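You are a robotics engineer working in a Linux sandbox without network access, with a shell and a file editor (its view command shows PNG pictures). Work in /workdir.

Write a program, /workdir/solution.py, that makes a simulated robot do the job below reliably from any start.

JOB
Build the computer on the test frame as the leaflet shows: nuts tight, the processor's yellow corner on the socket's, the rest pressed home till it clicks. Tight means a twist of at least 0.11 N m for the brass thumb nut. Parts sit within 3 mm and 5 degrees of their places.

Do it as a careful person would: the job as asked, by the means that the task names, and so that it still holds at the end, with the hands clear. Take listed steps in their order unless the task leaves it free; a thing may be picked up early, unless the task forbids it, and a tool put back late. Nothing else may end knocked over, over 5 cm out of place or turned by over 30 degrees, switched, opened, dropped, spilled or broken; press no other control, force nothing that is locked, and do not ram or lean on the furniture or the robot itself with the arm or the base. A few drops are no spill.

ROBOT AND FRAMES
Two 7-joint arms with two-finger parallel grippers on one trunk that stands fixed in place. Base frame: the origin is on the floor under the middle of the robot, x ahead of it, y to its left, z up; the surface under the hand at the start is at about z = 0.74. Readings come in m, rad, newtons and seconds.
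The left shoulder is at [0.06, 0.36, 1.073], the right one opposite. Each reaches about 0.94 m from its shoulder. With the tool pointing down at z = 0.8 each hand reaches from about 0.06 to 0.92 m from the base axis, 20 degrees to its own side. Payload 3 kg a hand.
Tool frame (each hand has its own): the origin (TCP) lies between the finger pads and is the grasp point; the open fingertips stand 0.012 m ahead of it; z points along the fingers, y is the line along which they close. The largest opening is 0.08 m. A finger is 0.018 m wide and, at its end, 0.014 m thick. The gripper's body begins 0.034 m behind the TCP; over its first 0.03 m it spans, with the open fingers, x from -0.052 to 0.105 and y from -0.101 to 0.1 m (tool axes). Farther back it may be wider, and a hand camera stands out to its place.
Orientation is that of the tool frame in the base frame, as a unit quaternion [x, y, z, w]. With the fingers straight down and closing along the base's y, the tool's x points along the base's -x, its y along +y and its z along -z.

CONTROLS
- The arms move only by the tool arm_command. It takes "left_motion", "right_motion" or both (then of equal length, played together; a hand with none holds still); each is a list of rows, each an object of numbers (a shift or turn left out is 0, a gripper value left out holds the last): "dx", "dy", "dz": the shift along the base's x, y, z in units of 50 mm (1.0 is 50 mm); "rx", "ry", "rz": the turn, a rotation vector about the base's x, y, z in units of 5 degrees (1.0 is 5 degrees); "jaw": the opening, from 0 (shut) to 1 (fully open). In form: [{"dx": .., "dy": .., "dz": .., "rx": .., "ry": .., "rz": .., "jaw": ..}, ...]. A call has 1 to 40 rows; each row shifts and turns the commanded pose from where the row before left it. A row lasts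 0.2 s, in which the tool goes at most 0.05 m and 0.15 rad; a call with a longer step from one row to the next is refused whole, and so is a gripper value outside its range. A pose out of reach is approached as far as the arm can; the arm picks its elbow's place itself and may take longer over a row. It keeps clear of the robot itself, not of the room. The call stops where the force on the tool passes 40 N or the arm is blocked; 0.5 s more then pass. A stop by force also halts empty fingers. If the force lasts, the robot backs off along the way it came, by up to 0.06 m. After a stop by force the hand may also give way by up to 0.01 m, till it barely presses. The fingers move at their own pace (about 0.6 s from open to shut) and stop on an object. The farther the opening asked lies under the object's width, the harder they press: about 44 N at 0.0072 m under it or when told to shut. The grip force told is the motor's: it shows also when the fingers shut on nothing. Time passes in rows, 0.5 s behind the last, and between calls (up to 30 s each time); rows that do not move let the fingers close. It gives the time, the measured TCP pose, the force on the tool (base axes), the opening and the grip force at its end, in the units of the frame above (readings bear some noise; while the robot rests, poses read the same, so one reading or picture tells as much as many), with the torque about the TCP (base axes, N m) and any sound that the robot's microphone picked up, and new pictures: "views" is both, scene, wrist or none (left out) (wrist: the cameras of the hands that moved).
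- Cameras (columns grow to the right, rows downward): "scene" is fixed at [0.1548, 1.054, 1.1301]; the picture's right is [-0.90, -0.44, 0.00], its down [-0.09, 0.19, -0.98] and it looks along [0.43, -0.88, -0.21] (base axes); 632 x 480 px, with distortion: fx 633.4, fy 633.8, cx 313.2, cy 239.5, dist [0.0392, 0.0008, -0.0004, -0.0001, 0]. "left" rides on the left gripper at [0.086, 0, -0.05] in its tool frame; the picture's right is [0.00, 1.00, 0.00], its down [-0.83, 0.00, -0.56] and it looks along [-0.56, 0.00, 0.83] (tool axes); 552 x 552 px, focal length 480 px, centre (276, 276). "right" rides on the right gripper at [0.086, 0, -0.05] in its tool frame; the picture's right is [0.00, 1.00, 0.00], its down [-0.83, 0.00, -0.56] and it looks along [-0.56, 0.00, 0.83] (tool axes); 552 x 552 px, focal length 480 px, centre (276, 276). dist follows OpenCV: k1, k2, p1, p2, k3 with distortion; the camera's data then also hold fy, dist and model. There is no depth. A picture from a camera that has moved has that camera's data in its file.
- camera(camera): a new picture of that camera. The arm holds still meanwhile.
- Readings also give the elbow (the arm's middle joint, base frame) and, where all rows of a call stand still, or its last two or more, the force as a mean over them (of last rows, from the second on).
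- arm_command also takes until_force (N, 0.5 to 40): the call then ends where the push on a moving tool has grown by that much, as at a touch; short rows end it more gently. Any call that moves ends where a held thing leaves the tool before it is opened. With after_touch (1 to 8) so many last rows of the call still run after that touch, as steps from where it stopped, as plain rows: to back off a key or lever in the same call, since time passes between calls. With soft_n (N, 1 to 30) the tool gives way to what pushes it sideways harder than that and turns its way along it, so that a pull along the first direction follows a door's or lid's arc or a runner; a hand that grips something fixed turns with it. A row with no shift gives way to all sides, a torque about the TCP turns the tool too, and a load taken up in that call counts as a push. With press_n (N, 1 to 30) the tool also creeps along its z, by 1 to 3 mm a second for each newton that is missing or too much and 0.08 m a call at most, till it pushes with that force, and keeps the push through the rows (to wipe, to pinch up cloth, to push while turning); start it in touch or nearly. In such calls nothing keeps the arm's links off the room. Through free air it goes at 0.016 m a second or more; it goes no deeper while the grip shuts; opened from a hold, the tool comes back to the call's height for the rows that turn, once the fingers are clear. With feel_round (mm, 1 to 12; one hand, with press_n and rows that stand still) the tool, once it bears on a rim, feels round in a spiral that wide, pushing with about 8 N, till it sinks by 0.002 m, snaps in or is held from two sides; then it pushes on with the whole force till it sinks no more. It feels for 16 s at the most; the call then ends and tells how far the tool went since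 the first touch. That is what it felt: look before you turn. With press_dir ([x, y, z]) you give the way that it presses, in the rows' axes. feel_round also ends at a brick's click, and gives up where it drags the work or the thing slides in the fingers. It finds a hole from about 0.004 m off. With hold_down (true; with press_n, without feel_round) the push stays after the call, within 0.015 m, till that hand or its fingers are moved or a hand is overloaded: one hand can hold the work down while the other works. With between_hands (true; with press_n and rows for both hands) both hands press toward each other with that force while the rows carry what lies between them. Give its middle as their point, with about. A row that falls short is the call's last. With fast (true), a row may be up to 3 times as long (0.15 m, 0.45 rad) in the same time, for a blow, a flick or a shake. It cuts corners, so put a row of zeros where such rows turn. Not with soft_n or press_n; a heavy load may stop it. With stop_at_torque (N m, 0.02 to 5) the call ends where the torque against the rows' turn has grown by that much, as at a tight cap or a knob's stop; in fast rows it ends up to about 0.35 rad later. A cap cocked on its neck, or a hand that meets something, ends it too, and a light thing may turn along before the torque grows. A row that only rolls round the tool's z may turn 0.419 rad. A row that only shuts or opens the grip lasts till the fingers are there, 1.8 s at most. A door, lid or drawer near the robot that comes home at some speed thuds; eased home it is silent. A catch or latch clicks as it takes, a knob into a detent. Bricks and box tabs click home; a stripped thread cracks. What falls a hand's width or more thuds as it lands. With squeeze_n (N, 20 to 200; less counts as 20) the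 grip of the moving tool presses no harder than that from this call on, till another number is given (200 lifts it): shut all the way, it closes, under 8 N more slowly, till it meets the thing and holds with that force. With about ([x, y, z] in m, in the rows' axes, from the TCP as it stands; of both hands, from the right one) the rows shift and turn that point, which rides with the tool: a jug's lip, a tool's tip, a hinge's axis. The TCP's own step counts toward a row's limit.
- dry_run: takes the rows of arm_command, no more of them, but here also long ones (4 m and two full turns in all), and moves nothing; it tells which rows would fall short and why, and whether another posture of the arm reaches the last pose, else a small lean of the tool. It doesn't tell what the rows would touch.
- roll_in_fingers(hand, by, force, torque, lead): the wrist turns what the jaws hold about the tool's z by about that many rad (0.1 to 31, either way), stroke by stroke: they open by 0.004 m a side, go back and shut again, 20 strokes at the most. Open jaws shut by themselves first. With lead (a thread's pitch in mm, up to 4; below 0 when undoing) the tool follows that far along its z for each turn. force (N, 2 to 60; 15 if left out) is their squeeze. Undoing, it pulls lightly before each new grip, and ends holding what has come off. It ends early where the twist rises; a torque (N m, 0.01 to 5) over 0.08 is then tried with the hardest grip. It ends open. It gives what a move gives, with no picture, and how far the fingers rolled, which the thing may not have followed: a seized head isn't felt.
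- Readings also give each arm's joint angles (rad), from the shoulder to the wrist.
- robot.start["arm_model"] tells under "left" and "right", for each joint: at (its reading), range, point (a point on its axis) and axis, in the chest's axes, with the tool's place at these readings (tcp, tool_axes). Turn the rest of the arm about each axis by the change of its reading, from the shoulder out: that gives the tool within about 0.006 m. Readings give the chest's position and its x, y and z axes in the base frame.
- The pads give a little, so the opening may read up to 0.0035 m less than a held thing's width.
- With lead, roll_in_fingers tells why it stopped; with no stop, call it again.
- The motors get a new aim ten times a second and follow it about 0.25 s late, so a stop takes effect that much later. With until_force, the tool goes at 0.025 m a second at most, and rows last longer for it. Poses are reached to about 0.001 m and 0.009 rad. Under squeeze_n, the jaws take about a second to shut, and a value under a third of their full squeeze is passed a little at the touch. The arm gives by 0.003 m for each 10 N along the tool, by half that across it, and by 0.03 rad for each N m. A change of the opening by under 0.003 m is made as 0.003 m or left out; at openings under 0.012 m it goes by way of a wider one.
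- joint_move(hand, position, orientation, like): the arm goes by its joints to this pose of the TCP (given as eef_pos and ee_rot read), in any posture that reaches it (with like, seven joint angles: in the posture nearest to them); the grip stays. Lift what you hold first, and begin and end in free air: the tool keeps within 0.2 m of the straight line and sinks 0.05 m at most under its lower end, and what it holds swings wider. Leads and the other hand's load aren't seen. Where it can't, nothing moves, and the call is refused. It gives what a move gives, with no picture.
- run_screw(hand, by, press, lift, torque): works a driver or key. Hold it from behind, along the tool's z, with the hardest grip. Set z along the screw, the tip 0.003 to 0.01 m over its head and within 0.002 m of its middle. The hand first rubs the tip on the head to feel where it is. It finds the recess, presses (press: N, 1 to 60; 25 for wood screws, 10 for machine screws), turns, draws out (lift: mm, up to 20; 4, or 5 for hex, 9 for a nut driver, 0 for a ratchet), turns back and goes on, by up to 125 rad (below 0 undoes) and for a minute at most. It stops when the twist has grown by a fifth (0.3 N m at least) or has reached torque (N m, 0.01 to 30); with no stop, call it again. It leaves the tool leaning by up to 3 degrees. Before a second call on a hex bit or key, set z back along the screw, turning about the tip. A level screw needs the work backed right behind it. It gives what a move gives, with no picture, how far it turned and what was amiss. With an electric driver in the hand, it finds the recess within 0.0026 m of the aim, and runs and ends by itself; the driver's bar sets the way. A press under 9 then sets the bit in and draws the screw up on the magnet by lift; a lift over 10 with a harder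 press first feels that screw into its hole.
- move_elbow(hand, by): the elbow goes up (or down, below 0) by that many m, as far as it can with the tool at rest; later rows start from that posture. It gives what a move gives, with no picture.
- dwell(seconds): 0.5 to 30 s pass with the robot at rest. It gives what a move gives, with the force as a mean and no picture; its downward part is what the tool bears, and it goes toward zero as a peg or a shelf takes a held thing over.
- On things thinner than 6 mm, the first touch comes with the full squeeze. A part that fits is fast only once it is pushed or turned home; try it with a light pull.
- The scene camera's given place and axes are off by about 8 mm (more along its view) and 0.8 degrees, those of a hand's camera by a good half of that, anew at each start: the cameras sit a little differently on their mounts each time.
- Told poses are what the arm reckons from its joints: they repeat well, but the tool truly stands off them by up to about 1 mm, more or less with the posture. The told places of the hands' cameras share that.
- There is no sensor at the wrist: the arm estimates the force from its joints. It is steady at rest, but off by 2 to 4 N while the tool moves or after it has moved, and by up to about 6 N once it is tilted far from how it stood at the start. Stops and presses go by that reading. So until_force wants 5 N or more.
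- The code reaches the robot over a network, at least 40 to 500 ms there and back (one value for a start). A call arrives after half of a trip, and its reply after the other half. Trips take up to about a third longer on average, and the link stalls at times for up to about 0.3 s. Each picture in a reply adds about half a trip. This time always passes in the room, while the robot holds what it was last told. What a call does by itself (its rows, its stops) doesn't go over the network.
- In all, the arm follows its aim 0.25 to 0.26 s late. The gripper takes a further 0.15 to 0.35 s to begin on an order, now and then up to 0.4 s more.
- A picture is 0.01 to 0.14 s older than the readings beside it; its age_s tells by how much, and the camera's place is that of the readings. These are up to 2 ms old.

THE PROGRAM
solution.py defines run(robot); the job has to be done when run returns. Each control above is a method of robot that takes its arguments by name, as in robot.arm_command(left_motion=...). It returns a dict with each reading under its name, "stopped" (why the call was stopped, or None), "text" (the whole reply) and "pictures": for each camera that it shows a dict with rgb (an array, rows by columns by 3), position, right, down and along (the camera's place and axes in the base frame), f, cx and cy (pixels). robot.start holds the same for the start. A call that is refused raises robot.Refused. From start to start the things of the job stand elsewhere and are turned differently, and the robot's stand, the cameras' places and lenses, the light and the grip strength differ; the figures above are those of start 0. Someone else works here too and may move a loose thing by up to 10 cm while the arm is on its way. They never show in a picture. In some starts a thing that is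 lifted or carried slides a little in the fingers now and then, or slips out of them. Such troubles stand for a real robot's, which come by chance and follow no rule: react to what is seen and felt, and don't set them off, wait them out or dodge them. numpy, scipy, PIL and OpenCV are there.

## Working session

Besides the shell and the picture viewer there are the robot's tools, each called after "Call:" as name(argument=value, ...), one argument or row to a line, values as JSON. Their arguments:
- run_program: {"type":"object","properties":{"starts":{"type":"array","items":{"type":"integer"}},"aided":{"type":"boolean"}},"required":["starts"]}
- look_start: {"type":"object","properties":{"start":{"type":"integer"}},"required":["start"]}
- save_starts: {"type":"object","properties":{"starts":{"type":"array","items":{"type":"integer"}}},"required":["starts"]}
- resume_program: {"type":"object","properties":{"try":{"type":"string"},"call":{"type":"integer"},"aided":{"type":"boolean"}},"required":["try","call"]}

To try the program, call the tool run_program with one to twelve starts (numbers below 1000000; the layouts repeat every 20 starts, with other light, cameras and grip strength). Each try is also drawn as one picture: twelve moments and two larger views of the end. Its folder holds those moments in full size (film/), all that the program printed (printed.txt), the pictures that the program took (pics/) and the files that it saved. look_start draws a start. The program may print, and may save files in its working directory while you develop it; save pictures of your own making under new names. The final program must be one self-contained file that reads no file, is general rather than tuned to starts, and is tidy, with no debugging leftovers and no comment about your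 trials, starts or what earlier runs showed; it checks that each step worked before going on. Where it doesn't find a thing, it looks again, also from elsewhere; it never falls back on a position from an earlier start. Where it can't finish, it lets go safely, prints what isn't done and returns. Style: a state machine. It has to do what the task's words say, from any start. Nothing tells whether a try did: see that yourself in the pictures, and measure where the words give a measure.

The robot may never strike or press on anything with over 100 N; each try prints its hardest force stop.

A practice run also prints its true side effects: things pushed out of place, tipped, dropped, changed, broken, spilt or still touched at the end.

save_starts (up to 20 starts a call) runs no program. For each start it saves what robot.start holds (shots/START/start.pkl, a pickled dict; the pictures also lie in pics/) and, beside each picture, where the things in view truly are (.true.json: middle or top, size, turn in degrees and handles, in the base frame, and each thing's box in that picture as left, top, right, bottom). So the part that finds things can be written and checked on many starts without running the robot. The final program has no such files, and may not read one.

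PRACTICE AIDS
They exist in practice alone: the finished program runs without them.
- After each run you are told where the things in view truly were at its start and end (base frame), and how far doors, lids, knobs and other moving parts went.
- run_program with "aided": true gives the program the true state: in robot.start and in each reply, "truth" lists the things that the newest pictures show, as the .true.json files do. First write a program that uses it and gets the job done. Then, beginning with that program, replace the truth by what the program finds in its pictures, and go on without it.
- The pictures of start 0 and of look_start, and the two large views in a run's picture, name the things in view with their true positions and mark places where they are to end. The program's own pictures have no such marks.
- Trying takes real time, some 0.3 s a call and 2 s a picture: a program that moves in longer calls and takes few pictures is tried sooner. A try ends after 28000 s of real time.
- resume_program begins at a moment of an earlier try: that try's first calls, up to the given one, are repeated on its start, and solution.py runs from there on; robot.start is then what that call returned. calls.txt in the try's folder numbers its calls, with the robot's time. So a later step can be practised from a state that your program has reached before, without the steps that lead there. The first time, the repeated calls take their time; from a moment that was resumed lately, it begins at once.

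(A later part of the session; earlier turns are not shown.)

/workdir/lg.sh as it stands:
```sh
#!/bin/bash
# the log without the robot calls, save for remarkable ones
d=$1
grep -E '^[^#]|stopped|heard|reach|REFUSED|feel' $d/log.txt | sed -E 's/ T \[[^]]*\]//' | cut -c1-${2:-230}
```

View /workdir/tmp/a.png

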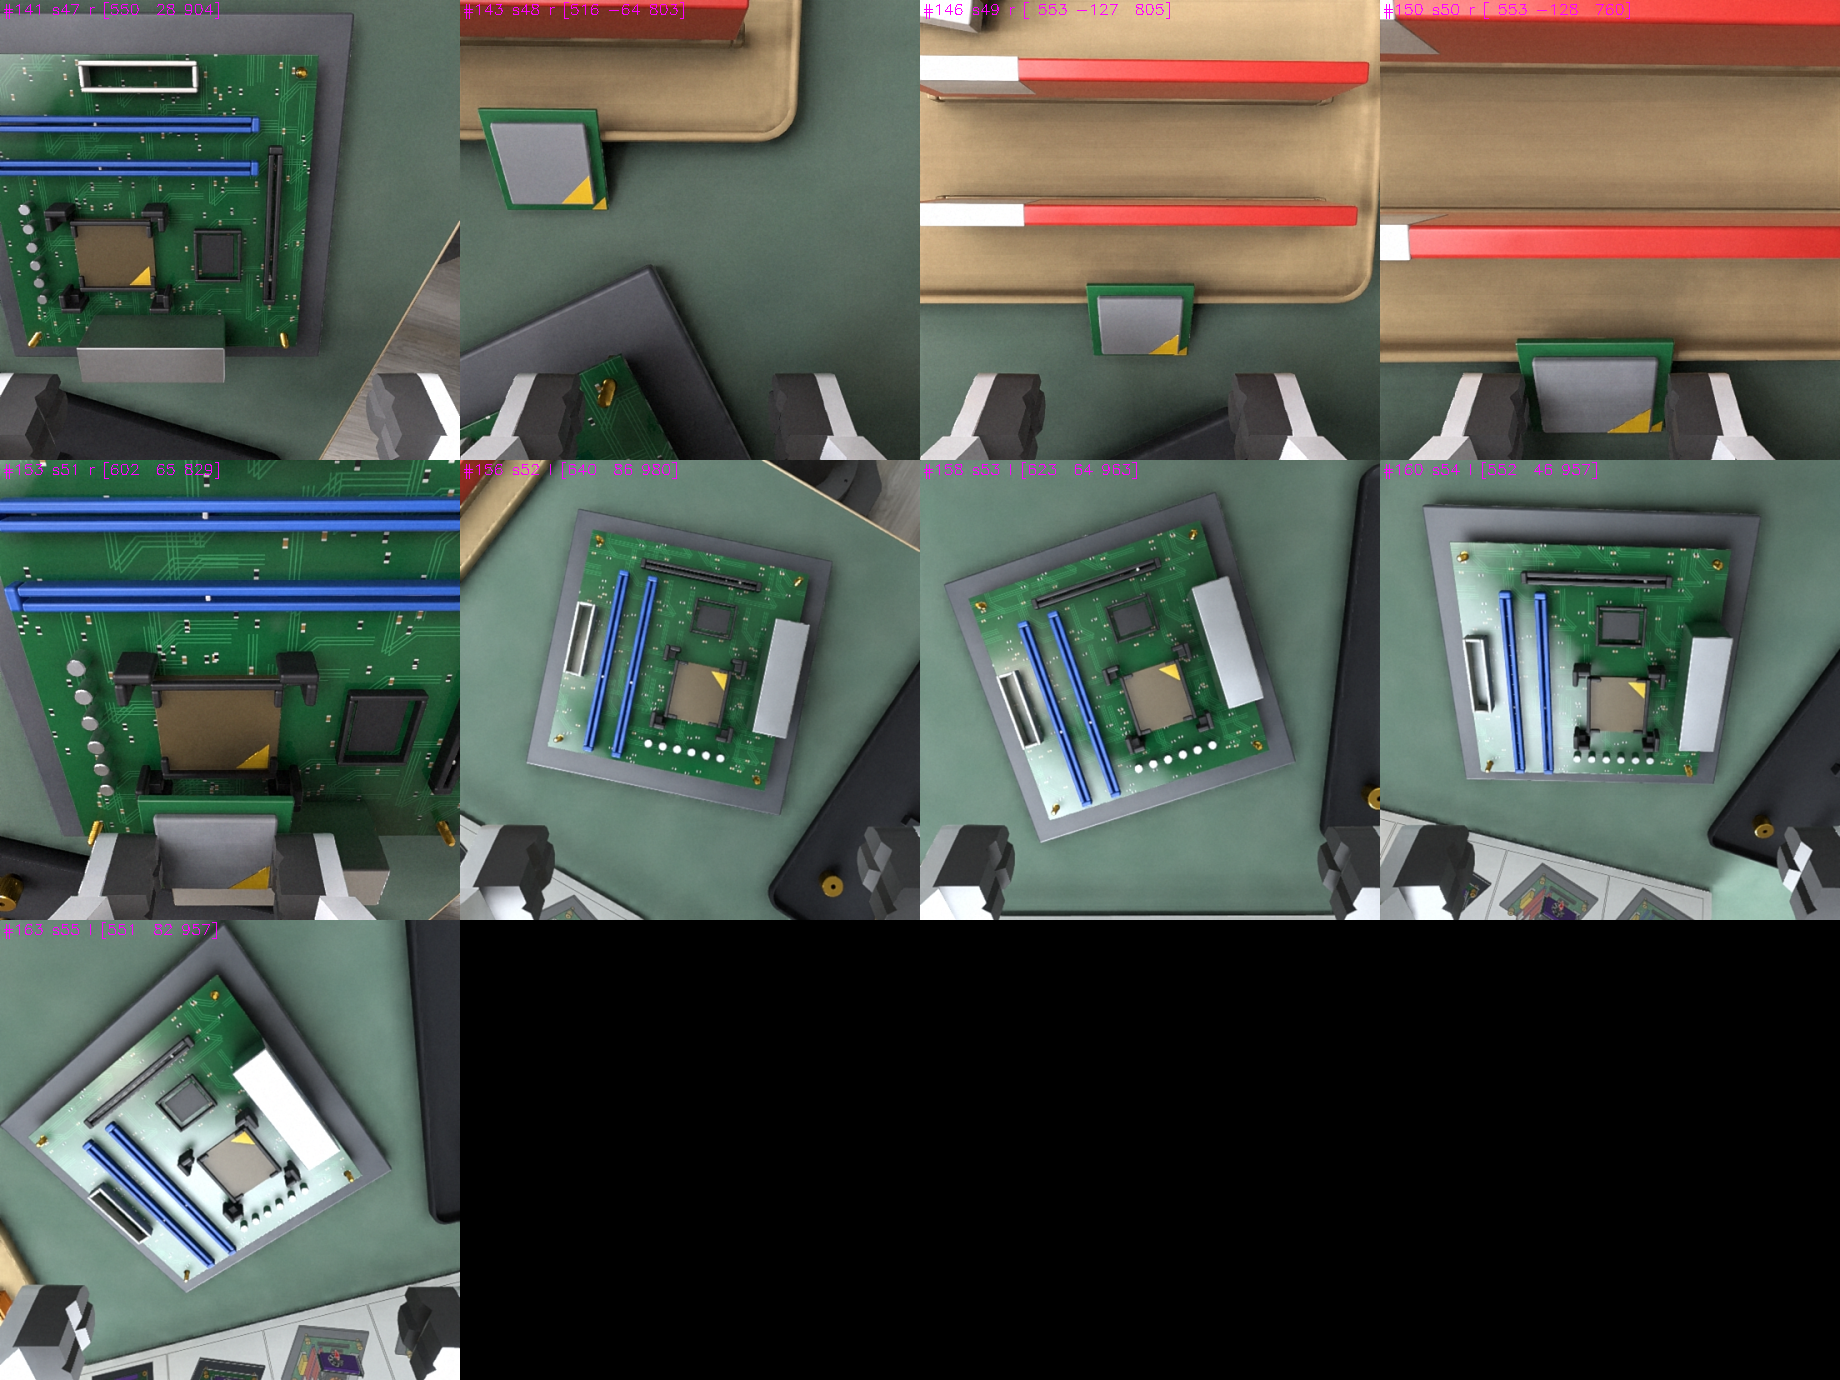

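```bash
cd /workdir && cat > f.sh <<'E'
#!/bin/bash
# f.sh RUN START from-pattern to-pattern [width]
/workdir/lg.sh /workdir/runs/$(printf %03d $1)_start$2 400 | grep -v "settled\|follow\|detect\|elbow\|move by\|measure_base\|examine .* 1v\|held \|== recover\|== pick" | awk -v a="$3" -v b="$4" '$0~a{c++} c&&$0~b{d++} c>=1&&d==0' | sed -E 's/ real [0-9]+//; s/(\] \[\[[^t]*t[0-9]+ [0-9.]+\]).* [0-9]+s.*/\1/; s/ d [-0-9. /]+s$//; s/\.00//g; s/the commanded pose is now.*//' | awk '{k=$1$2$3} k!=p||$1!="examine"{if(h)print h; h=""} {if($1=="examine")h=$0; else print; p=k}' | cut -c1-${5:-190}
E
chmod +x f.sh; ./f.sh 41 203 "== insert:processor" "find:chipset" | head -50; echo; ./f.sh 41 203 "DROPPED memory" "try 3" 230
```

```text
== insert:processor try 0 call 117
!! TROUBLE insert the right hand was stopped on its way
== find:processor try 1 call 118
    track 3 [[501. -49. 773.] t4 0.67] [[493. -10. 781.] t119 0.42]
    track 6 [[501. -49. 773.] t5 0.60] [[443. -88. 770.] t179 0.38]
    examine processor 2v 0.52/0.46 @ 501.43 -49.13 770.13 / -73.90 -4.86 -0.51
    grip 0.78 0.15 1.26 / 0.01 -0.16 0.16 347
    plan processor 1.91 left hold 0 0 12.40 / 0 0 0 open 45.4 yaw -74 | none | 1.23 left hold 0 0 12.40 / 0 0 0 open 49.4 yaw -78
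== insert:processor try 1 call 150
!! TROUBLE insert the left hand was stopped on its way
== find:processor try 2 call 151
    track 3 [[502. -49. 773.] t4 0.67] [[443. -89. 770.] t178 0.43]
    track 6 [[502. -49. 773.] t5 0.60] [[443. -89. 770.] t179 0.43]
    examine processor 2v 0.56/0.54 @ 501.57 -49.04 769.70 / -73.95 -4.63 -0.62
!! TROUBLE pick the fingers did not get the processor
== find:processor try 3 call 185
    track 3 [[503. -48. 773.] t4 0.63] [[493. -10. 782.] t119 0.39]
    track 6 [[503. -48. 773.] t5 0.59] [[493. -10. 781.] t119 0.38]
    examine processor 2v 0.56/0.54 @ 503.11 -48.32 769.78 / -74.31 -4.59 -0.53
!! TROUBLE pick the fingers did not get the processor
== find:processor try 4 call 216
    track 3 [[502. -49. 773.] t4 0.66] [[494. -10. 781.] t119 0.39]
    track 6 [[502. -49. 773.] t5 0.60] [[444. -88. 770.] t179 0.41]
    examine processor 2v 0.60/0.58 @ 502.10 -49.26 769.77 / -75.26 -4.71 -0.56
!! TROUBLE pick the fingers did not get the processor
== find:processor try 5 call 250
    track 3 [[505. -48. 773.] t4 0.66] [[505. -49. 774.] t18 0.39]
    track 6 [[505. -48. 773.] t5 0.60] [[472. -49. 768.] t162 0.32]
    examine processor 2v 0.60/0.57 @ 504.88 -48.35 770.16 / -75.50 -5.13 0.33
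#277 t=868 r arm_ motion=8 _force=7 | 504.6 -46.7 783.8 ypr 104.7 5.0 -0.3 F [-0.3, 0.3, 1.6] w 45.8/0 stopped in row 8 (right hand): the force on the tool changed by as much as was asked; t
    grip 0.47 0.05 1.24 / 0.18 0.11 -0.28 378
    plan processor 2.57 right hold 0 0 12.40 / 180 0 0 open 45.4 yaw 105 | none | 1.72 right hold 0 0 12.40 / 180 0 0 open 49.4 yaw 102
== insert:processor try 5 call 280
    insert base 3v 0.58/0.51 @ 483.97 -65.23 764.57 / -78.05 0.07 -0.08
    on seat processor -0.37 0.07 0.15 / -0.07 -0.25 -0 0.6
== inspect:processor try 5 call 294
    examine processor 2v 0.65/0.60 @ 501.39 -40.78 767.96 / -78.27 0.13 -0.04
    inspect base 2v 0.54/0.49 @ 483.55 -65.38 764.87 / -78.09 0.05 -0.11
    on seat processor -0.40 0.53 -0.06 / -0.18 0.13 -0.04 0.65
== choose:processor try 5 call 299

DROPPED memory module 0.41
!! TROUBLE insert TEST DROP
== find:memory module try 1 call 560
    track 3 [[ 469. -202.  754.] t84 0.62] [[ 424. -285.  764.] t1 0.60]
    track 6 [[ 469. -202.  754.] t84 0.59] [[ 424. -285.  764.] t0 0.64]
    examine memory module 2v 0.59/0.58 @ 468.67 -184.91 751.30 / -88.87 83.66 -0.19
    grip 0.02 -0 0.20 / -0.22 0.04 0.08 370
    plan memory module 3.43 right hold -9.46 0 23.03 / 90 0 -70 open 35.0 yaw 1 | none | none
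== set_aside:memory module try 1 call 585
!! TROUBLE set_aside there is no place to lay the memory module down
    plan memory module 3.43 right hold -9.46 0 23.03 / 90 0 -70 open 35.0 yaw 1 | none | none
== set_aside:memory module try 2 call 585
!! TROUBLE set_aside there is no place to lay the memory module down
```

```bash
cd /workdir && ./f.sh 41 202 "DROPPED memory" "try 6" 200; echo ==== 209; ./f.sh 41 209 "DROPPED chip" "try 4" 200; echo === 211;  ./f.sh 41 211 "DROPPED memory" "try 2" 200;  ./f.sh 41 211 "DROPPED graph" "try 5" 230; echo === 204;  ./f.sh 41 204 "DROPPED graph" "try 2" 230
```

```text
DROPPED memory module 0.83
!! TROUBLE insert TEST DROP
== find:memory module try 1 call 797
    track 3 [[619.  12. 777.] t90 0.62] [[614.  10. 777.] t90 0.39]
    track 6 [[619.  12. 777.] t90 0.57] [[614.  10. 777.] t90 0.35]
    examine memory module 2v 0.56/0.55 @ 614.24 27.09 777.17 / 127.81 89.74 -164.15
!! TROUBLE pick the fingers did not get the memory module
== find:memory module try 2 call 831
    track 3 [[619.  12. 776.] t90 0.59] [[614.  -2. 804.] t22 0.16]
    track 6 [[619.  12. 776.] t91 0.57] [[607.   8. 777.] t87 0.29]
    examine memory module 2v 0.57/0.56 @ 613 27.88 777.28 / 116.83 89.47 -176.22
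!! TROUBLE pick the fingers did not get the memory module
== find:memory module try 3 call 867
    track 3 [[618.  14. 776.] t91 0.60] [[615.  13. 779.] t88 0.50]
    track 6 [[618.  14. 776.] t91 0.57] [[621.   1. 771.] t2 0.34]
    examine memory module 2v 0.57/0.56 @ 612.09 30.02 777.48 / 109.55 89.30 175.74
!! TROUBLE pick the fingers did not get the memory module
== find:memory module try 4 call 902
    track 3 [[617.  17. 776.] t91 0.59] [[609.  13. 778.] t89 0.33]
    track 6 [[617.  17. 776.] t91 0.56] [[611.  14. 777.] t90 0.34]
    examine memory module 2v 0.63/0.57 @ 609.12 31.32 776.49 / 149.75 89.84 -144.45
    grip 0.09 0.02 -0.17 / 0.09 0.12 0.09 303
    plan memory module 3.12 right hold -11.03 -58.17 16.40 / 90 0 -90 open 45.6 yaw 24 | none | none
== set_aside:memory module try 4 call 930
!! TROUBLE set_aside there is no place to lay the memory module down
    plan memory module 3.12 right hold -11.03 -58.17 16.40 / 90 0 -90 open 45.6 yaw 24 | none | none
== set_aside:memory module try 5 call 931
!! TROUBLE set_aside there is no place to lay the memory module down
==== 209
DROPPED chipset cooler 0.36
!! TROUBLE insert TEST DROP
== find:chipset cooler try 1 call 154
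    track 3 [[ 496. -193.  757.] t102 0.45] [[ 497. -196.  759.] t60 0.37]
    track 6 [[ 497. -193.  757.] t102 0.44] [[ 494. -195.  754.] t92 0.37]
!! TROUBLE pick the chipset cooler is not where it was
== find:chipset cooler try 2 call 179
    track 3 [[ 500. -192.  756.] t91 0.38] [[ 492. -196.  814.] t120 0.41]
    track 6 [[ 502. -193.  755.] t138 0.43] [[ 500. -196.  756.] t91 0.41]
!! TROUBLE pick the chipset cooler is not where it was
== find:chipset cooler try 3 call 205
    track 3 [[ 505. -192.  758.] t65 0.45] [[ 502. -193.  755.] t138 0.47]
    track 6 [[ 498. -197.  760.] t88 0.50] [[ 494. -195.  751.] t90 0.38]
!! TROUBLE pick the chipset cooler is not where it was
=== 211
DROPPED memory module 0.44
!! TROUBLE insert TEST DROP
== find:memory module try 1 call 490
    track 3 [[ 462. -109.  744.] t89 0.56] [[ 459. -109.  747.] t88 0.46]
    track 6 [[ 418. -262.  765.] t0 0.61] [[ 407. -263.  765.] t0 0.25]
    examine memory module 2v 0.59/0.53 @ 417.90 -262.28 744.91 / -84.69 0.36 -0.14
    grip -0.13 0.02 0.18 / -0.12 -0.18 0.08 302
    plan memory module 0.88 right hold 0 -47 31 / 90 0 0 open 17.6 yaw 5 | none | 1.13 right hold 0 -47 31 / 90 0 0 open 17.6 yaw -1
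== insert:memory module try 1 call 522
    insert base 3v 0.50/0.31 @ 505.42 23.81 766.23 / -90.91 0.18 -0
    on seat memory module 0.21 0.17 5.45 / -0.20 0 -0.05 0.59
    on seat memory module -0.21 -1.10 0.06 / -0.20 -0.11 -0.16 0.59
== inspect:memory module try 1 call 539
    examine memory module 2v 0.39/0.26 @ 515.62 -7.72 771.12 / -90.30 -0.30 0.06
    inspect base 2v 0.47/0.41 @ 505.45 23.71 766.19 / -90.94 0.06 -0.03
    on seat memory module 0.12 -0.74 3.32 / -0.06 -0.80 2.25 0.53
== push:memory module try 1 call 544
#554 t=1246 r arm_ motion=2 views=none | 516.7 -7.4 812.2 ypr -1.0 -0.2 0.2 F [1.4, -0.2, 8.3] w 0.0/24 heard: snap
== inspect:memory module try 1 call 555
    examine memory module 2v 0.54/0.41 @ 517.58 -7.45 766.15 / -91.42 -0.63 1.19
    inspect base 2v 0.44/0.40 @ 505.60 23.62 766.28 / -91.01 0.06 -0.01
    on seat memory module -0.27 -0.45 0.03 / -0.20 -0.15 0.20 0.62
== choose:memory module try 1 call 560
== find:memory module try 0 call 560
    track 3 [[ 462. -108.  744.] t90 0.63] [[ 458. -108.  743.] t90 0.44]
    track 6 [[ 462. -108.  744.] t90 0.60] [[ 458. -108.  743.] t89 0.39]
!! TROUBLE pick no hand can get at the memory module
== find:memory module try 1 call 577
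    track 3 [[ 462. -109.  744.] t90 0.61] [[ 460. -108.  747.] t87 0.49]
    track 6 [[ 462. -109.  744.] t90 0.59] [[ 456. -108.  744.] t88 0.34]
!! TROUBLE pick no hand can get at the memory module
DROPPED graphics card 0.29
!! TROUBLE insert TEST DROP
== find:graphics card try 1 call 765
    track 3 [[ 487. -232.  760.] t90 0.58] [[ 485. -248.  760.] t89 0.27]
    track 6 [[ 487. -232.  760.] t89 0.55] [[ 484. -249.  761.] t88 0.26]
    examine graphics card 2v 0.45/0.43 @ 523.33 -236.81 759.45 / -98.41 0.99 89.41
    grip -0.12 0.40 0.10 / -0.07 -0.14 0.39 380
    plan graphics card 1.60 right hold 55.96 15 37.25 / 160 0 90 open 71.9 yaw 81 | 0.29 left hold 0 -0.20 60 / 0 0 0 open 29.0 yaw -160 | 0.71 left hold 0 -0.20 60 / 0 0 0 open 29.0 yaw -91
== hand_over:graphics card try 1 call 797
    examine graphics card 2v 0.16/0.14 @ 392.81 25.75 937.73 / -152.38 0.01 0.61
!! TROUBLE hand_over the graphics card is not where it was
    plan graphics card 1.60 right hold 55.96 15 37.25 / 160 0 90 open 71.9 yaw 81 | 0.29 left hold 0 -0.20 60 / 0 0 0 open 29.0 yaw -160 | 0.71 left hold 0 -0.20 60 / 0 0 0 open 29.0 yaw -91
== hand_over:graphics card try 2 call 805
!! TROUBLE hand_over the graphics card is not where it was
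== set_aside:graphics card try 3 call 812
!! TROUBLE set_aside there is no place to lay the graphics card down
    plan graphics card 1.60 right hold 55.96 15 37.25 / 160 0 90 open 71.9 yaw 81 | 0.29 left hold 0 -0.20 60 / 0 0 0 open 29.0 yaw -160 | 0.71 left hold 0 -0.20 60 / 0 0 0 open 29.0 yaw -91
== hand_over:graphics card try 4 call 812
    examine graphics card 2v 0.14/0.13 @ 401.24 21.49 943.67 / -166.33 -0.02 -0.01
!! TROUBLE hand_over the graphics card is not where it was
    plan graphics card 1.60 right hold 55.96 15 37.25 / 160 0 90 open 71.9 yaw 81 | 0.29 left hold 0 -0.20 60 / 0 0 0 open 29.0 yaw -160 | 0.71 left hold 0 -0.20 60 / 0 0 0 open 29.0 yaw -91
=== 204
DROPPED graphics card 0.66
!! TROUBLE insert TEST DROP
== find:graphics card try 1 call 579
    track 3 [[ 370. -283.  756.] t74 0.43] [[ 367. -268.  762.] t104 0.29]
    track 6 [[ 370. -283.  755.] t74 0.39] [[ 356. -283.  754.] t74 0.26]
!! TROUBLE pick no hand can get at the graphics card
```

```bash
cd /workdir && wc -l src/*.py && cat src/10_geometry.py src/20_shapes.py
```

```text
   242 src/10_geometry.py
   209 src/20_shapes.py
   171 src/25_parts.py
   314 src/30_vision.py
   152 src/35_detect.py
   161 src/40_motion.py
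   234 src/50_bench.py
   540 src/60_job.py
  2023 total
"""Builds the computer on the test frame, step by step as its leaflet shows."""

import re
from collections import namedtuple
from contextlib import suppress
from copy import copy
from dataclasses import dataclass, replace
from enum import Enum, IntEnum, auto
from functools import cached_property, lru_cache
from itertools import islice, product

import cv2
import numpy as np
from scipy.optimize import least_squares
from scipy.spatial.transform import Rotation

MM = 0.001
UP = np.array([0.0, 0.0, 1.0])
DOWN = np.diag([-1.0, 1.0, -1.0])


class Trouble(Exception):
    """A step did not work out as expected."""


# ---------------------------------------------------------------- geometry

def pose(position=(0, 0, 0), rotation=np.eye(3)):
    matrix = np.eye(4)
    matrix[:3, :3] = rotation
    matrix[:3, 3] = position
    return matrix


def turn(axis, degrees):
    return Rotation.from_euler(axis, degrees, degrees=True).as_matrix()


def spin(vector):
    return Rotation.from_rotvec(vector).as_matrix()


def facing(yaw, lean=0.0):
    """Fingers down, the camera looking along yaw; with lean it looks more steeply down."""
    return turn("z", yaw) @ turn("y", lean) @ DOWN


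def offset(x=0.0, y=0.0, z=0.0, yaw=0.0):
    """A pose given in millimetres and degrees."""
    return pose(np.array([x, y, z]) * MM, turn("z", yaw))


def inverse(matrix):
    return pose(-matrix[:3, :3].T @ matrix[:3, 3], matrix[:3, :3].T)


def apply(matrix, points):
    return points @ matrix[:3, :3].T + matrix[:3, 3]


def nudged(matrix, twist):
    """The pose shifted and turned about its own origin, along the outer axes."""
    return pose(matrix[:3, 3] + twist[:3], spin(twist[3:]) @ matrix[:3, :3])


def difference(goal, start):
    """The twist that nudges start into goal."""
    rotation = Rotation.from_matrix(goal[:3, :3] @ start[:3, :3].T)
    return np.r_[goal[:3, 3] - start[:3, 3], rotation.as_rotvec()]


def shifted(matrix, shift):
    return pose(matrix[:3, 3] + shift, matrix[:3, :3])


def raised(matrix, height):
    return shifted(matrix, UP * height)


def apart(one, other):
    """The level distance between two poses."""
    return np.linalg.norm(one[:2, 3] - other[:2, 3])


def tilt(matrix):
    return np.degrees(np.arccos(np.clip(matrix[2, 2], -1, 1)))


def heading(vector):
    return np.degrees(np.arctan2(vector[1], vector[0]))


def levelled(matrix):
    return pose(matrix[:3, 3], turn("z", heading(matrix[:3, 0])))


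def unrolled(matrix):
    """The pose rolled about its z till its y is level."""
    across = np.cross(UP, matrix[:3, 2])
    across /= np.linalg.norm(across)
    return pose(matrix[:3, 3], np.c_[np.cross(across, matrix[:3, 2]), across, matrix[:3, 2]])


def squared(rotation):
    """The rotation, tipped the shortest way till one of its axes is upright."""
    axis = max([*rotation.T, *-rotation.T], key=lambda axis: axis[2])
    return spin(np.cross(axis, UP) / np.sinc(np.arccos(min(axis[2], 1)) / np.pi)) @ rotation


def tool_yaw(tool):
    """How far a tool pose is turned about the vertical, whatever its lean."""
    _, _, z, w = Rotation.from_matrix(tool[:3, :3] @ DOWN).as_quat()
    return wrap(2 * np.degrees(np.arctan2(z, w)))


def wrap(degrees, period=360.0):
    return (degrees + period / 2) % period - period / 2


def spread(*values):
    """Three lengths in millimetres and three angles in degrees as a twist."""
    return np.r_[np.array(values[:3]) * MM, np.radians(values[3:])]


# ---------------------------------------------------------------- shapes (mm)

def box(x, y, size_x, size_y, low, high):
    return np.array([[x - size_x / 2, y - size_y / 2, low], [x + size_x / 2, y + size_y / 2, high]], float)


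def loop(*corners):
    return [(corners[i - 1], corners[i]) for i in range(len(corners))]


def rim(solid, level=1):
    """The upper (or lower) four edges of a box."""
    (x0, y0, _), (x1, y1, _) = solid
    z = solid[level][2]
    return loop((x0, y0, z), (x1, y0, z), (x1, y1, z), (x0, y1, z))


def wire(solid):
    top, bottom = rim(solid), rim(solid, 0)
    return top + bottom + [(a[0], b[0]) for a, b in zip(top, bottom)]


def crosswise(*solids):
    """The short level edges of long thin boxes: they alone tell where these are along their length."""
    return [(a, b) for solid in solids for a, b in wire(solid)[:8] if np.linalg.norm(np.subtract(a, b)) < 20]


def rectangle(x, y, size_x, size_y, z):
    return rim(box(x, y, size_x, size_y, z, z))


def circle(x, y, radius, z, count=16):
    """Short tangents all round a level circle."""
    lines = []
    for angle in np.arange(count) * 2 * np.pi / count:
        c, s = np.cos(angle), np.sin(angle)
        middle, half = np.array([x + radius * c, y + radius * s, z]), np.array([-s, c, 0]) * 0.1
        lines.append((middle - half, middle + half))
    return lines


def dots(*patches):
    """Points spread over flat boxes."""
    return np.array([low + (high - low) * share for low, high in patches
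                     for share in product(*[(0, 0.5, 1) if size else (0,) for size in high - low])])


class Colour(IntEnum):
    GREY, RED, ORANGE, YELLOW, METAL, BEIGE, GREEN, PURPLE, BLACK = range(9)


class Shape:
    """What a thing is like: solid boxes, points on its edges, and points of known colour."""

    def __init__(self, solids, lines=(), step=2.5, **paint):
        self.solids = np.array(solids, float).reshape(-1, 2, 3) * MM
        self.paint = {Colour[name.upper()]: points * MM for name, points in paint.items()}
        points, tangents = [], []
        for start, end in np.array(lines, float):
            length = np.linalg.norm(end - start)
            count = max(1, int(length / step + 0.01))
            points += [start + (end - start) * (i + 0.5) / count for i in range(count)]
            tangents += [(end - start) / length] * count
        self.points, self.tangents = np.reshape(points, (-1, 3)) * MM, np.reshape(tangents, (-1, 3))


class Body:
    """A shape at a pose."""

    def __init__(self, shape, place):
        self.shape, self.pose = shape, place
        self.support = self.weakest = self.evidence = 0.0

    @property
    def points(self):
        return apply(self.pose, self.shape.points)

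    @property
    def middle(self):
        return apply(self.pose, (self.shape.points.min(0) + self.shape.points.max(0)) / 2)

    @property
    def foot(self):
        return apply(self.pose, box_corners(self.shape.solids))[..., 2].min()

    @property
    def radius(self):
        return np.sqrt(self.shape.points.var(0).sum())


def box_corners(solids):
    return np.array([[solids[:, i, 0], solids[:, j, 1], solids[:, k, 2]] for i, j, k in product((0, 1), repeat=3)]).transpose(2, 0, 1)


def gaps(solids, place, body, sweep=np.zeros(3)):
    """How far each box of the body stays from the solids while these move on from place by sweep."""
    between = inverse(place) @ body.pose
    theirs = between[:3, :3].T
    axes = np.r_[np.eye(3), theirs, np.cross(np.eye(3)[:, None], theirs).reshape(-1, 3)]
    lengths = np.linalg.norm(axes, axis=1)
    axes = (axes[lengths > 0.01] / lengths[lengths > 0.01, None]).T
    way = sweep @ place[:3, :3] @ axes / 2
    middles = (solids.mean(1) @ axes + way)[:, None] - apply(between, body.shape.solids.mean(1)) @ axes
    halves = (np.ptp(solids, axis=1) @ np.abs(axes))[:, None] + np.ptp(body.shape.solids, axis=1) @ np.abs(theirs @ axes)
    return (np.abs(middles) - halves / 2 - np.abs(way)).max(2).min(0)


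def distances(starts, rays, solids, margin):
    """How many times its length each ray goes before it meets one of the boxes (all in one frame)."""
    scale = 1 / np.where(np.abs(rays) < 1e-9, 1e-9, rays)
    a = (solids[:, None, 0] - margin - starts) * scale
    b = (solids[:, None, 1] + margin - starts) * scale
    enter, leave = np.minimum(a, b).max(2), np.maximum(a, b).min(2)
    return np.where((enter < leave) & (leave > 0), enter, np.inf).min(0)


def hidden(points, eye, solids):
    return distances(points, eye - points, solids, -0.15 * MM) < 1


FULL_OPENING = 0.08
CORNERS = [(-1, -1), (-1, 1), (1, 1), (1, -1)]
STUD_PITCH = 77.0
STUD_TOP = 36.0
BOARD_SEAT = 25.6
FLOOR = 4.0
THREAD_LEAD = 0.7


def corner_clips(x, y, reach, length, low, high):
    """Four L-shaped clips round a square: their walls and outer upper edges."""
    solids, lines = [], []
    for a, b in CORNERS:
        tip = (x + a * reach, y + b * reach, high)
        lines += [(tip, (tip[0] - a * length, tip[1], high)), (tip, (tip[0], tip[1] - b * length, high))]
        solids += [box(tip[0] - a * length / 2, tip[1] - b, length, 2, low, high),
                   box(tip[0] - a, tip[1] - b * length / 2, 2, length, low, high)]
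    return solids, lines


def hand_shape(opening):
    """The gripper with its camera and wrist, in the tool's frame."""
    solids = [box(0, 0, 44, 202, -45, -34), box(0, 0, 62, 202, -110, -45), box(-40, 0, 24, 30, -110, -44),
              box(50, 0, 40, 30, -105, -55), box(86, 0, 38, 44, -80, -34), box(0, 0, 120, 120, -300, -110)]
    for side in (-1, 1):
        for thickness, low, high in ((14.2, -7, 12), (18.7, -13, -7), (22.8, -19, -13), (26.3, -34, -19)):
            solids.append(box(0, side * (opening / MM + thickness) / 2, 18 if high > 0 else 21, thickness, low, high))
    return Shape(solids)


def tray_shape(colour, fittings):
    solids, lines = [box(0, 0, 260, 283, 0, FLOOR), *fittings], []
    for side in (-1, 1):
        solids += [box(side * 127.5, 0, 5, 283, 0, 11), box(0, side * 139, 260, 5, 0, 11)]
        lines += [((side * 130, -128, 11), (side * 130, 128, 11)), ((-116, side * 141.5, 11), (116, side * 141.5, 11))]
    return Shape(solids, lines, 6, **{colour: dots(*[box(x, 0, 0, 220, 4, 4) for x in (-115, 115)], box(0, 0, 160, 250, 4, 4))})


def parts_tray_shape():
    holders = [box(10, -90.5, 24, 24, 4, 12.5), box(10, -5, 13.9, 54.8, 4, 13), box(45, 101, 80, 11.5, 4, 17.6),
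               box(-55, -54.5, 7.1, 139, 4, 10.5), box(-95, -54.5, 7.1, 139, 4, 10.5), box(43.3, 110, 92, 7, 4, 10.5)]
    holders += [box(x, -54.5 + side * 68, 7.1, 3.5, 4, 14.7) for x in (-55, -95) for side in (-1, 1)]
    return tray_shape("beige", holders)


def board_tray_shape():
    return tray_shape("black", [box(0, y, 140, 8, 4, 12.5) for y in (26, -81)])


def leaflet_shape():
    sheet = box(0, 0, 420, 297, -3, 0)
    grid = [((x, -141, 0), (x, 123.5, 0)) for x in (-101, 0, 101)] + [((-201, y, 0), (201, y, 0)) for y in (-51, 36.5)]
    return Shape([sheet], rim(sheet) + 2 * rim(sheet)[::2] + grid, 8, grey=dots(*[box(x, 0, 0, 240, 0, 0) for x in (-204, 204)], box(0, -143, 300, 0, 0, 0)))


def frame_shape():
    plate, face = box(0, 0, 210.2, 210.2, 4.7, 10.5), box(0, 0, 208.2, 208.2, 0, 11.7)
    solids, lines = [plate, face], rim(face) + rim(plate, 0)
    for a, b in CORNERS:
        x, y = a * STUD_PITCH, b * STUD_PITCH
        solids += [box(x, y, 6.2, 6.2, 11.7, 24), box(x, y, 3.6, 3.6, 24, STUD_TOP)]
        lines += circle(x, y, 4.45, 24, 12)
    return Shape(solids, lines, 5, grey=dots(box(0, 0, 190, 190, 11.7, 11.7), box(0, 0, 80, 80, 11.7, 11.7)),
                 metal=dots(*[box(a * STUD_PITCH, b * STUD_PITCH, 4, 4, 24, 24) for a, b in CORNERS]))


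def board_shape():
    plate, ports = box(0, 0, 170.4, 170.4, -1.6, 0), box(-73.3, 0, 24, 80, 0, 31.5)
    slots = [box(31, 12, 7.1, 138.6, 0, 6.8), box(53, 12, 7.1, 138.6, 0, 6.8), box(-4, -66, 92, 6.9, 0, 6.4)]
    power, chipset = box(75, 0, 13.9, 54.8, 0, 10), box(-20, -36, 32, 26.2, 0, 4.4)
    solids, lines = corner_clips(-20, 22, 30.5, 11, 0, 14.6)
    solids += [plate, ports, power, chipset, box(-20, 22, 43.3, 43.3, 0, 3.0), box(-18.5, 66, 59, 4, 0, 7.7)] + slots
    solids += [box(x, 12 + side * 68, 7.1, 3.5, 0, 11) for x in (31, 53) for side in (-1, 1)]
    for solid in [plate, ports, power, chipset] + slots:
        lines += rim(solid)
    lines += rectangle(75, 0, 9.4, 50.4, 10) + rectangle(-20, -36, 29.1, 23.1, 4.4)
    lines += rectangle(-20, 22, 43.3, 43.3, 5.4)[::2] + rectangle(-20, 22, 37.9, 37.9, 3.7)[::2]
    lines += loop((-39, 2.9, 3.7), (-26.1, 2.9, 3.7), (-39, 15.8, 3.7))
    for a, b in CORNERS:
        lines += circle(a * STUD_PITCH, b * STUD_PITCH, 2.25, 0, 12)
    for k in range(6):
        lines += circle(-46 + 11 * k, 66, 2.9, 7.7, 8)
    return Shape(solids, lines, green=dots(box(0, 0, 130, 156, 0, 0), box(13, 0, 0, 90, 0, 0), box(75, 0, 0, 110, 0, 0)),
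                 grey=dots(box(-73.3, 0, 14, 60, 31.5, 31.5)))


def nut_shape():
    solids = [box(0, 0, *size, 5, 15.9) for size in ((11.2, 11.2), (14.6, 6), (6, 14.6))] + [box(0, 0, 6.2, 6.2, 0, 5)]
    rings = [(2.0, 16, 16), (7.5, 16, 16), (8.2, 15.2, 8), (8.1, 5, 16), (4.5, 0.2, 12)]
    return Shape(solids, [line for ring in rings for line in circle(0, 0, *ring)],
                 metal=dots(box(0, 0, 8, 8, 16, 16), *[box(x, 0, 0, 5, 7, 14) for x in (-7.8, 7.8)]))


def processor_shape():
    plate, lid = box(0, 0, 37.4, 37.4, 0, 1.6), box(0, 0, 29.6, 29.6, 1.6, 4.2)
    marks = [((-14, -3, 4.2), (-3, -14, 4.2)), ((-18, -13, 1.6), (-13, -18, 1.6))]
    return Shape([plate, lid], rim(plate) + rim(lid) + marks, 1.5, grey=dots(box(3, 3, 14, 14, 4.2, 4.2)),
                 green=dots(box(16.8, 0, 0, 28, 1.6, 1.6), box(0, 16.8, 28, 0, 1.6, 1.6)),
                 yellow=np.r_[dots(box(-11.5, -11.5, 3, 3, 4.2, 4.2))[::2], dots(box(-16.9, -16.9, 0.6, 0.6, 1.6, 1.6))[::2]])


def cooler_shape():
    block = box(0, 0, 27.9, 22, 0, 15.8)
    lines = wire(block)[4:]
    for k in range(-3, 4):
        lines += rectangle(4.32 * k, 0, 2.2, 22, 15.8)
    return Shape([block], lines, 2, metal=dots(box(0, 0, 17.3, 14, 15.8, 15.8)))


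def sink_shape():
    block = box(0, 0, 51.8, 51.8, 0, 29.7)
    solids, lines = corner_clips(0, 0, 27.7, 11, 28, 35.4)
    for i in range(-4, 5):
        for j in range(-4, 5):
            if max(abs(i), abs(j)) == 4 and min(abs(i), abs(j)) < 3:
                lines += rectangle(6.25 * i, 6.25 * j, 4.3, 4.3, 29.7)
    return Shape(solids + [block], lines + wire(block)[4:], grey=dots(box(0, 0, 37.5, 37.5, 29.7, 29.7)))


def fan_shape():
    block = box(0, 0, 50, 50, 0, 15)
    return Shape([block * [1, 1, 0.9]], wire(block) + circle(0, 0, 23.3, 15, 40) + circle(0, 0, 9, 14.4, 20), 2,
                 orange=dots(box(0, 0, 9, 9, 14.4, 14.4)), grey=dots(box(0, 0, 43, 43, 15, 15))[[0, 2, 6, 8]])


def power_shape():
    case, plug = box(0, 0, 11.5, 51.4, 9.7, 33.7), box(0, 0, 9, 49.6, 0, 9.7)
    return Shape([case, plug], wire(case) + rim(case)[1::2] + wire(plug)[4:], 2,
                 yellow=dots(box(0, 0, 5, 40, 33.7, 33.7), *[box(x, 0, 0, 40, 15, 29) for x in (-5.75, 5.75)]))


def memory_shape(ends=7):
    stick, label = box(0, 0, 5.6, 132.2, 6.7, 32.7), box(0, 45.1, 6.5, 30.1, 14, 33.15)
    lines = wire(label) + rim(stick) + wire(stick)[8:] + ends * crosswise(stick, label)
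    return Shape([stick, label], lines, 2.5,
                 red=dots(box(0, -20, 1, 80, 32.7, 32.7), *[box(x, -20, 0, 80, 16, 28) for x in (-2.8, 2.8)]),
                 grey=dots(box(0, 45, 1, 20, 33.15, 33.15), *[box(x, 45, 0, 20, 18, 28) for x in (-3.25, 3.25)]))


def card_shape(ends=2):
    plate, shroud = box(0, 6.1, 118, 3.9, 7.8, 66.7), box(-0.1, -2.2, 100.4, 12.7, 14.4, 63.8)
    bracket, contacts = box(-59.5, -0.2, 1.2, 17, 13, 72.1), box(-1.6, 6.1, 82, 1.6, 0.5, 7.8)
    fan = [((ax, -8.55, az), (bx, -8.55, bz)) for (ax, az, _), (bx, bz, _) in circle(10, 38.1, 20.9, 0, 32)]
    lines = wire(plate) + wire(shroud) + wire(bracket) + fan + ends * (3 * crosswise(plate) + crosswise(shroud))
    return Shape([plate, shroud, bracket, contacts], lines, 3,
                 purple=dots(box(0, -2.5, 80, 4, 64, 64), box(-30, -8.55, 25, 0, 22, 56)), green=dots(box(0, 8.05, 90, 0, 20, 58)))


def all_round(shape, solids=(), lines=(), **paint):
    """The shape with what shows of it only when it has toppled."""
    more, both = Shape(solids, lines, 2, **paint), copy(shape)
    both.solids, both.points, both.tangents = (np.r_[getattr(shape, name), getattr(more, name)] for name in ("solids", "points", "tangents"))
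    both.paint = {colour: np.concatenate([s.paint[colour] for s in (shape, more) if colour in s.paint]) for colour in {*shape.paint, *more.paint}}
    return both


def toppled_nut():
    sides = [((0, side * radius, low), (0, side * radius, high)) for side in (-1, 1) for radius, low, high in ((8.1, 4.5, 15.5), (4.6, 0, 4.2))]
    rings = circle(0, 0, 2.3, 0) + circle(0, 0, 4.5, 0) + circle(0, 0, 7.8, 4.3, 22) + circle(0, 0, 7.9, 15.7, 14)
    return all_round(nut_shape(), lines=2 * sides + rings, metal=dots(box(0, 0, 9, 9, 4.9, 4.9), *[box(x, 0, 0, 2, 1, 4) for x in (-4.4, 4.4)]))


def toppled_processor():
    return all_round(processor_shape(), lines=rectangle(0, 0, 37.4, 37.4, 0), green=dots(box(0, 0, 32, 32, 0, 0), box(0, 0, 14, 14, 0, 0)))


def toppled_cooler():
    fins = [line for k in range(-3, 3) for line in wire(box(4.32 * k + 2.16, 0, 2.1, 22, 4.3, 15.8))[8:]]
    return all_round(cooler_shape(), lines=fins, metal=dots(box(0, 0, 27.9, 22, 2, 2), box(0, 0, 27.9, 14, 12, 12), box(0, 0, 20, 14, 0, 0)))


def toppled_sink():
    pins = [line for k in range(-4, 5) for pin in (box(6.25 * k, 0, 4.3, 54.3, 15, 21), box(0, 6.25 * k, 54.3, 4.3, 15, 21)) for line in wire(pin)[8:]]
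    return all_round(sink_shape(), [box(0, 0, 53.4, 53.4, 0, 27)], pins + wire(box(0, 0, 53.6, 53.6, 0, 7.1)),
                     grey=dots(box(0, 0, 53.6, 53.6, 4, 4), box(0, 0, 40, 40, 0, 0)))


def toppled_fan():
    struts = [line for a, b in ((1, 0), (0, 1), (-1, 0), (0, -1)) for line in rectangle(16 * a, 16 * b, 2.8 + 11 * abs(a), 2.8 + 11 * abs(b), 0)]
    walls = [box(side * 25, 0, 0, 30, 7, 7) for side in (-1, 1)] + [box(0, side * 25, 30, 0, 7, 7) for side in (-1, 1)]
    return all_round(fan_shape(), lines=2 * struts + circle(0, 0, 23.3, 0, 40) + circle(0, 0, 9, 0.2, 20),
                     orange=dots(box(0, 0, 9, 9, 0, 0)), grey=np.r_[dots(*walls), dots(box(0, 0, 43, 43, 0, 0))[[0, 2, 6, 8]]])


def toppled_power():
    return all_round(power_shape(), grey=dots(*[box(x, 0, 0, 40, 3, 6) for x in (-4.5, 4.5)], box(0, 0, 3, 40, 0, 0)))


def toppled_memory():
    shape, contacts = memory_shape(ends=0), box(0, 0, 2, 128, 0.1, 6.7)
    stick, label = shape.solids / MM
    ends = [line for solid in (stick, label, contacts, box(0, 12, 2, 3, 0.1, 6.7)) for line in wire(solid)[8:]]
    return all_round(shape, [contacts], rim(stick, 0) + rim(contacts, 0) + 2 * ends, metal=dots(box(0, -25, 2, 60, 2, 2)))


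def toppled_card():
    shape = card_shape(ends=0)
    plate, shroud, _, contacts = shape.solids / MM
    return all_round(shape, lines=2 * wire(contacts)[4:] + wire(plate)[8:] + wire(shroud)[8:], metal=dots(box(5, 6.1, 50, 1.6, 3, 3)))


def joined(shape, other, place):
    """The shape with another's boxes added, square to it, at place."""
    corners = apply(place, box_corners(other.solids))
    both = copy(shape)
    both.solids = np.r_[shape.solids, np.stack([corners.min(1), corners.max(1)], 1)]
    return both
```

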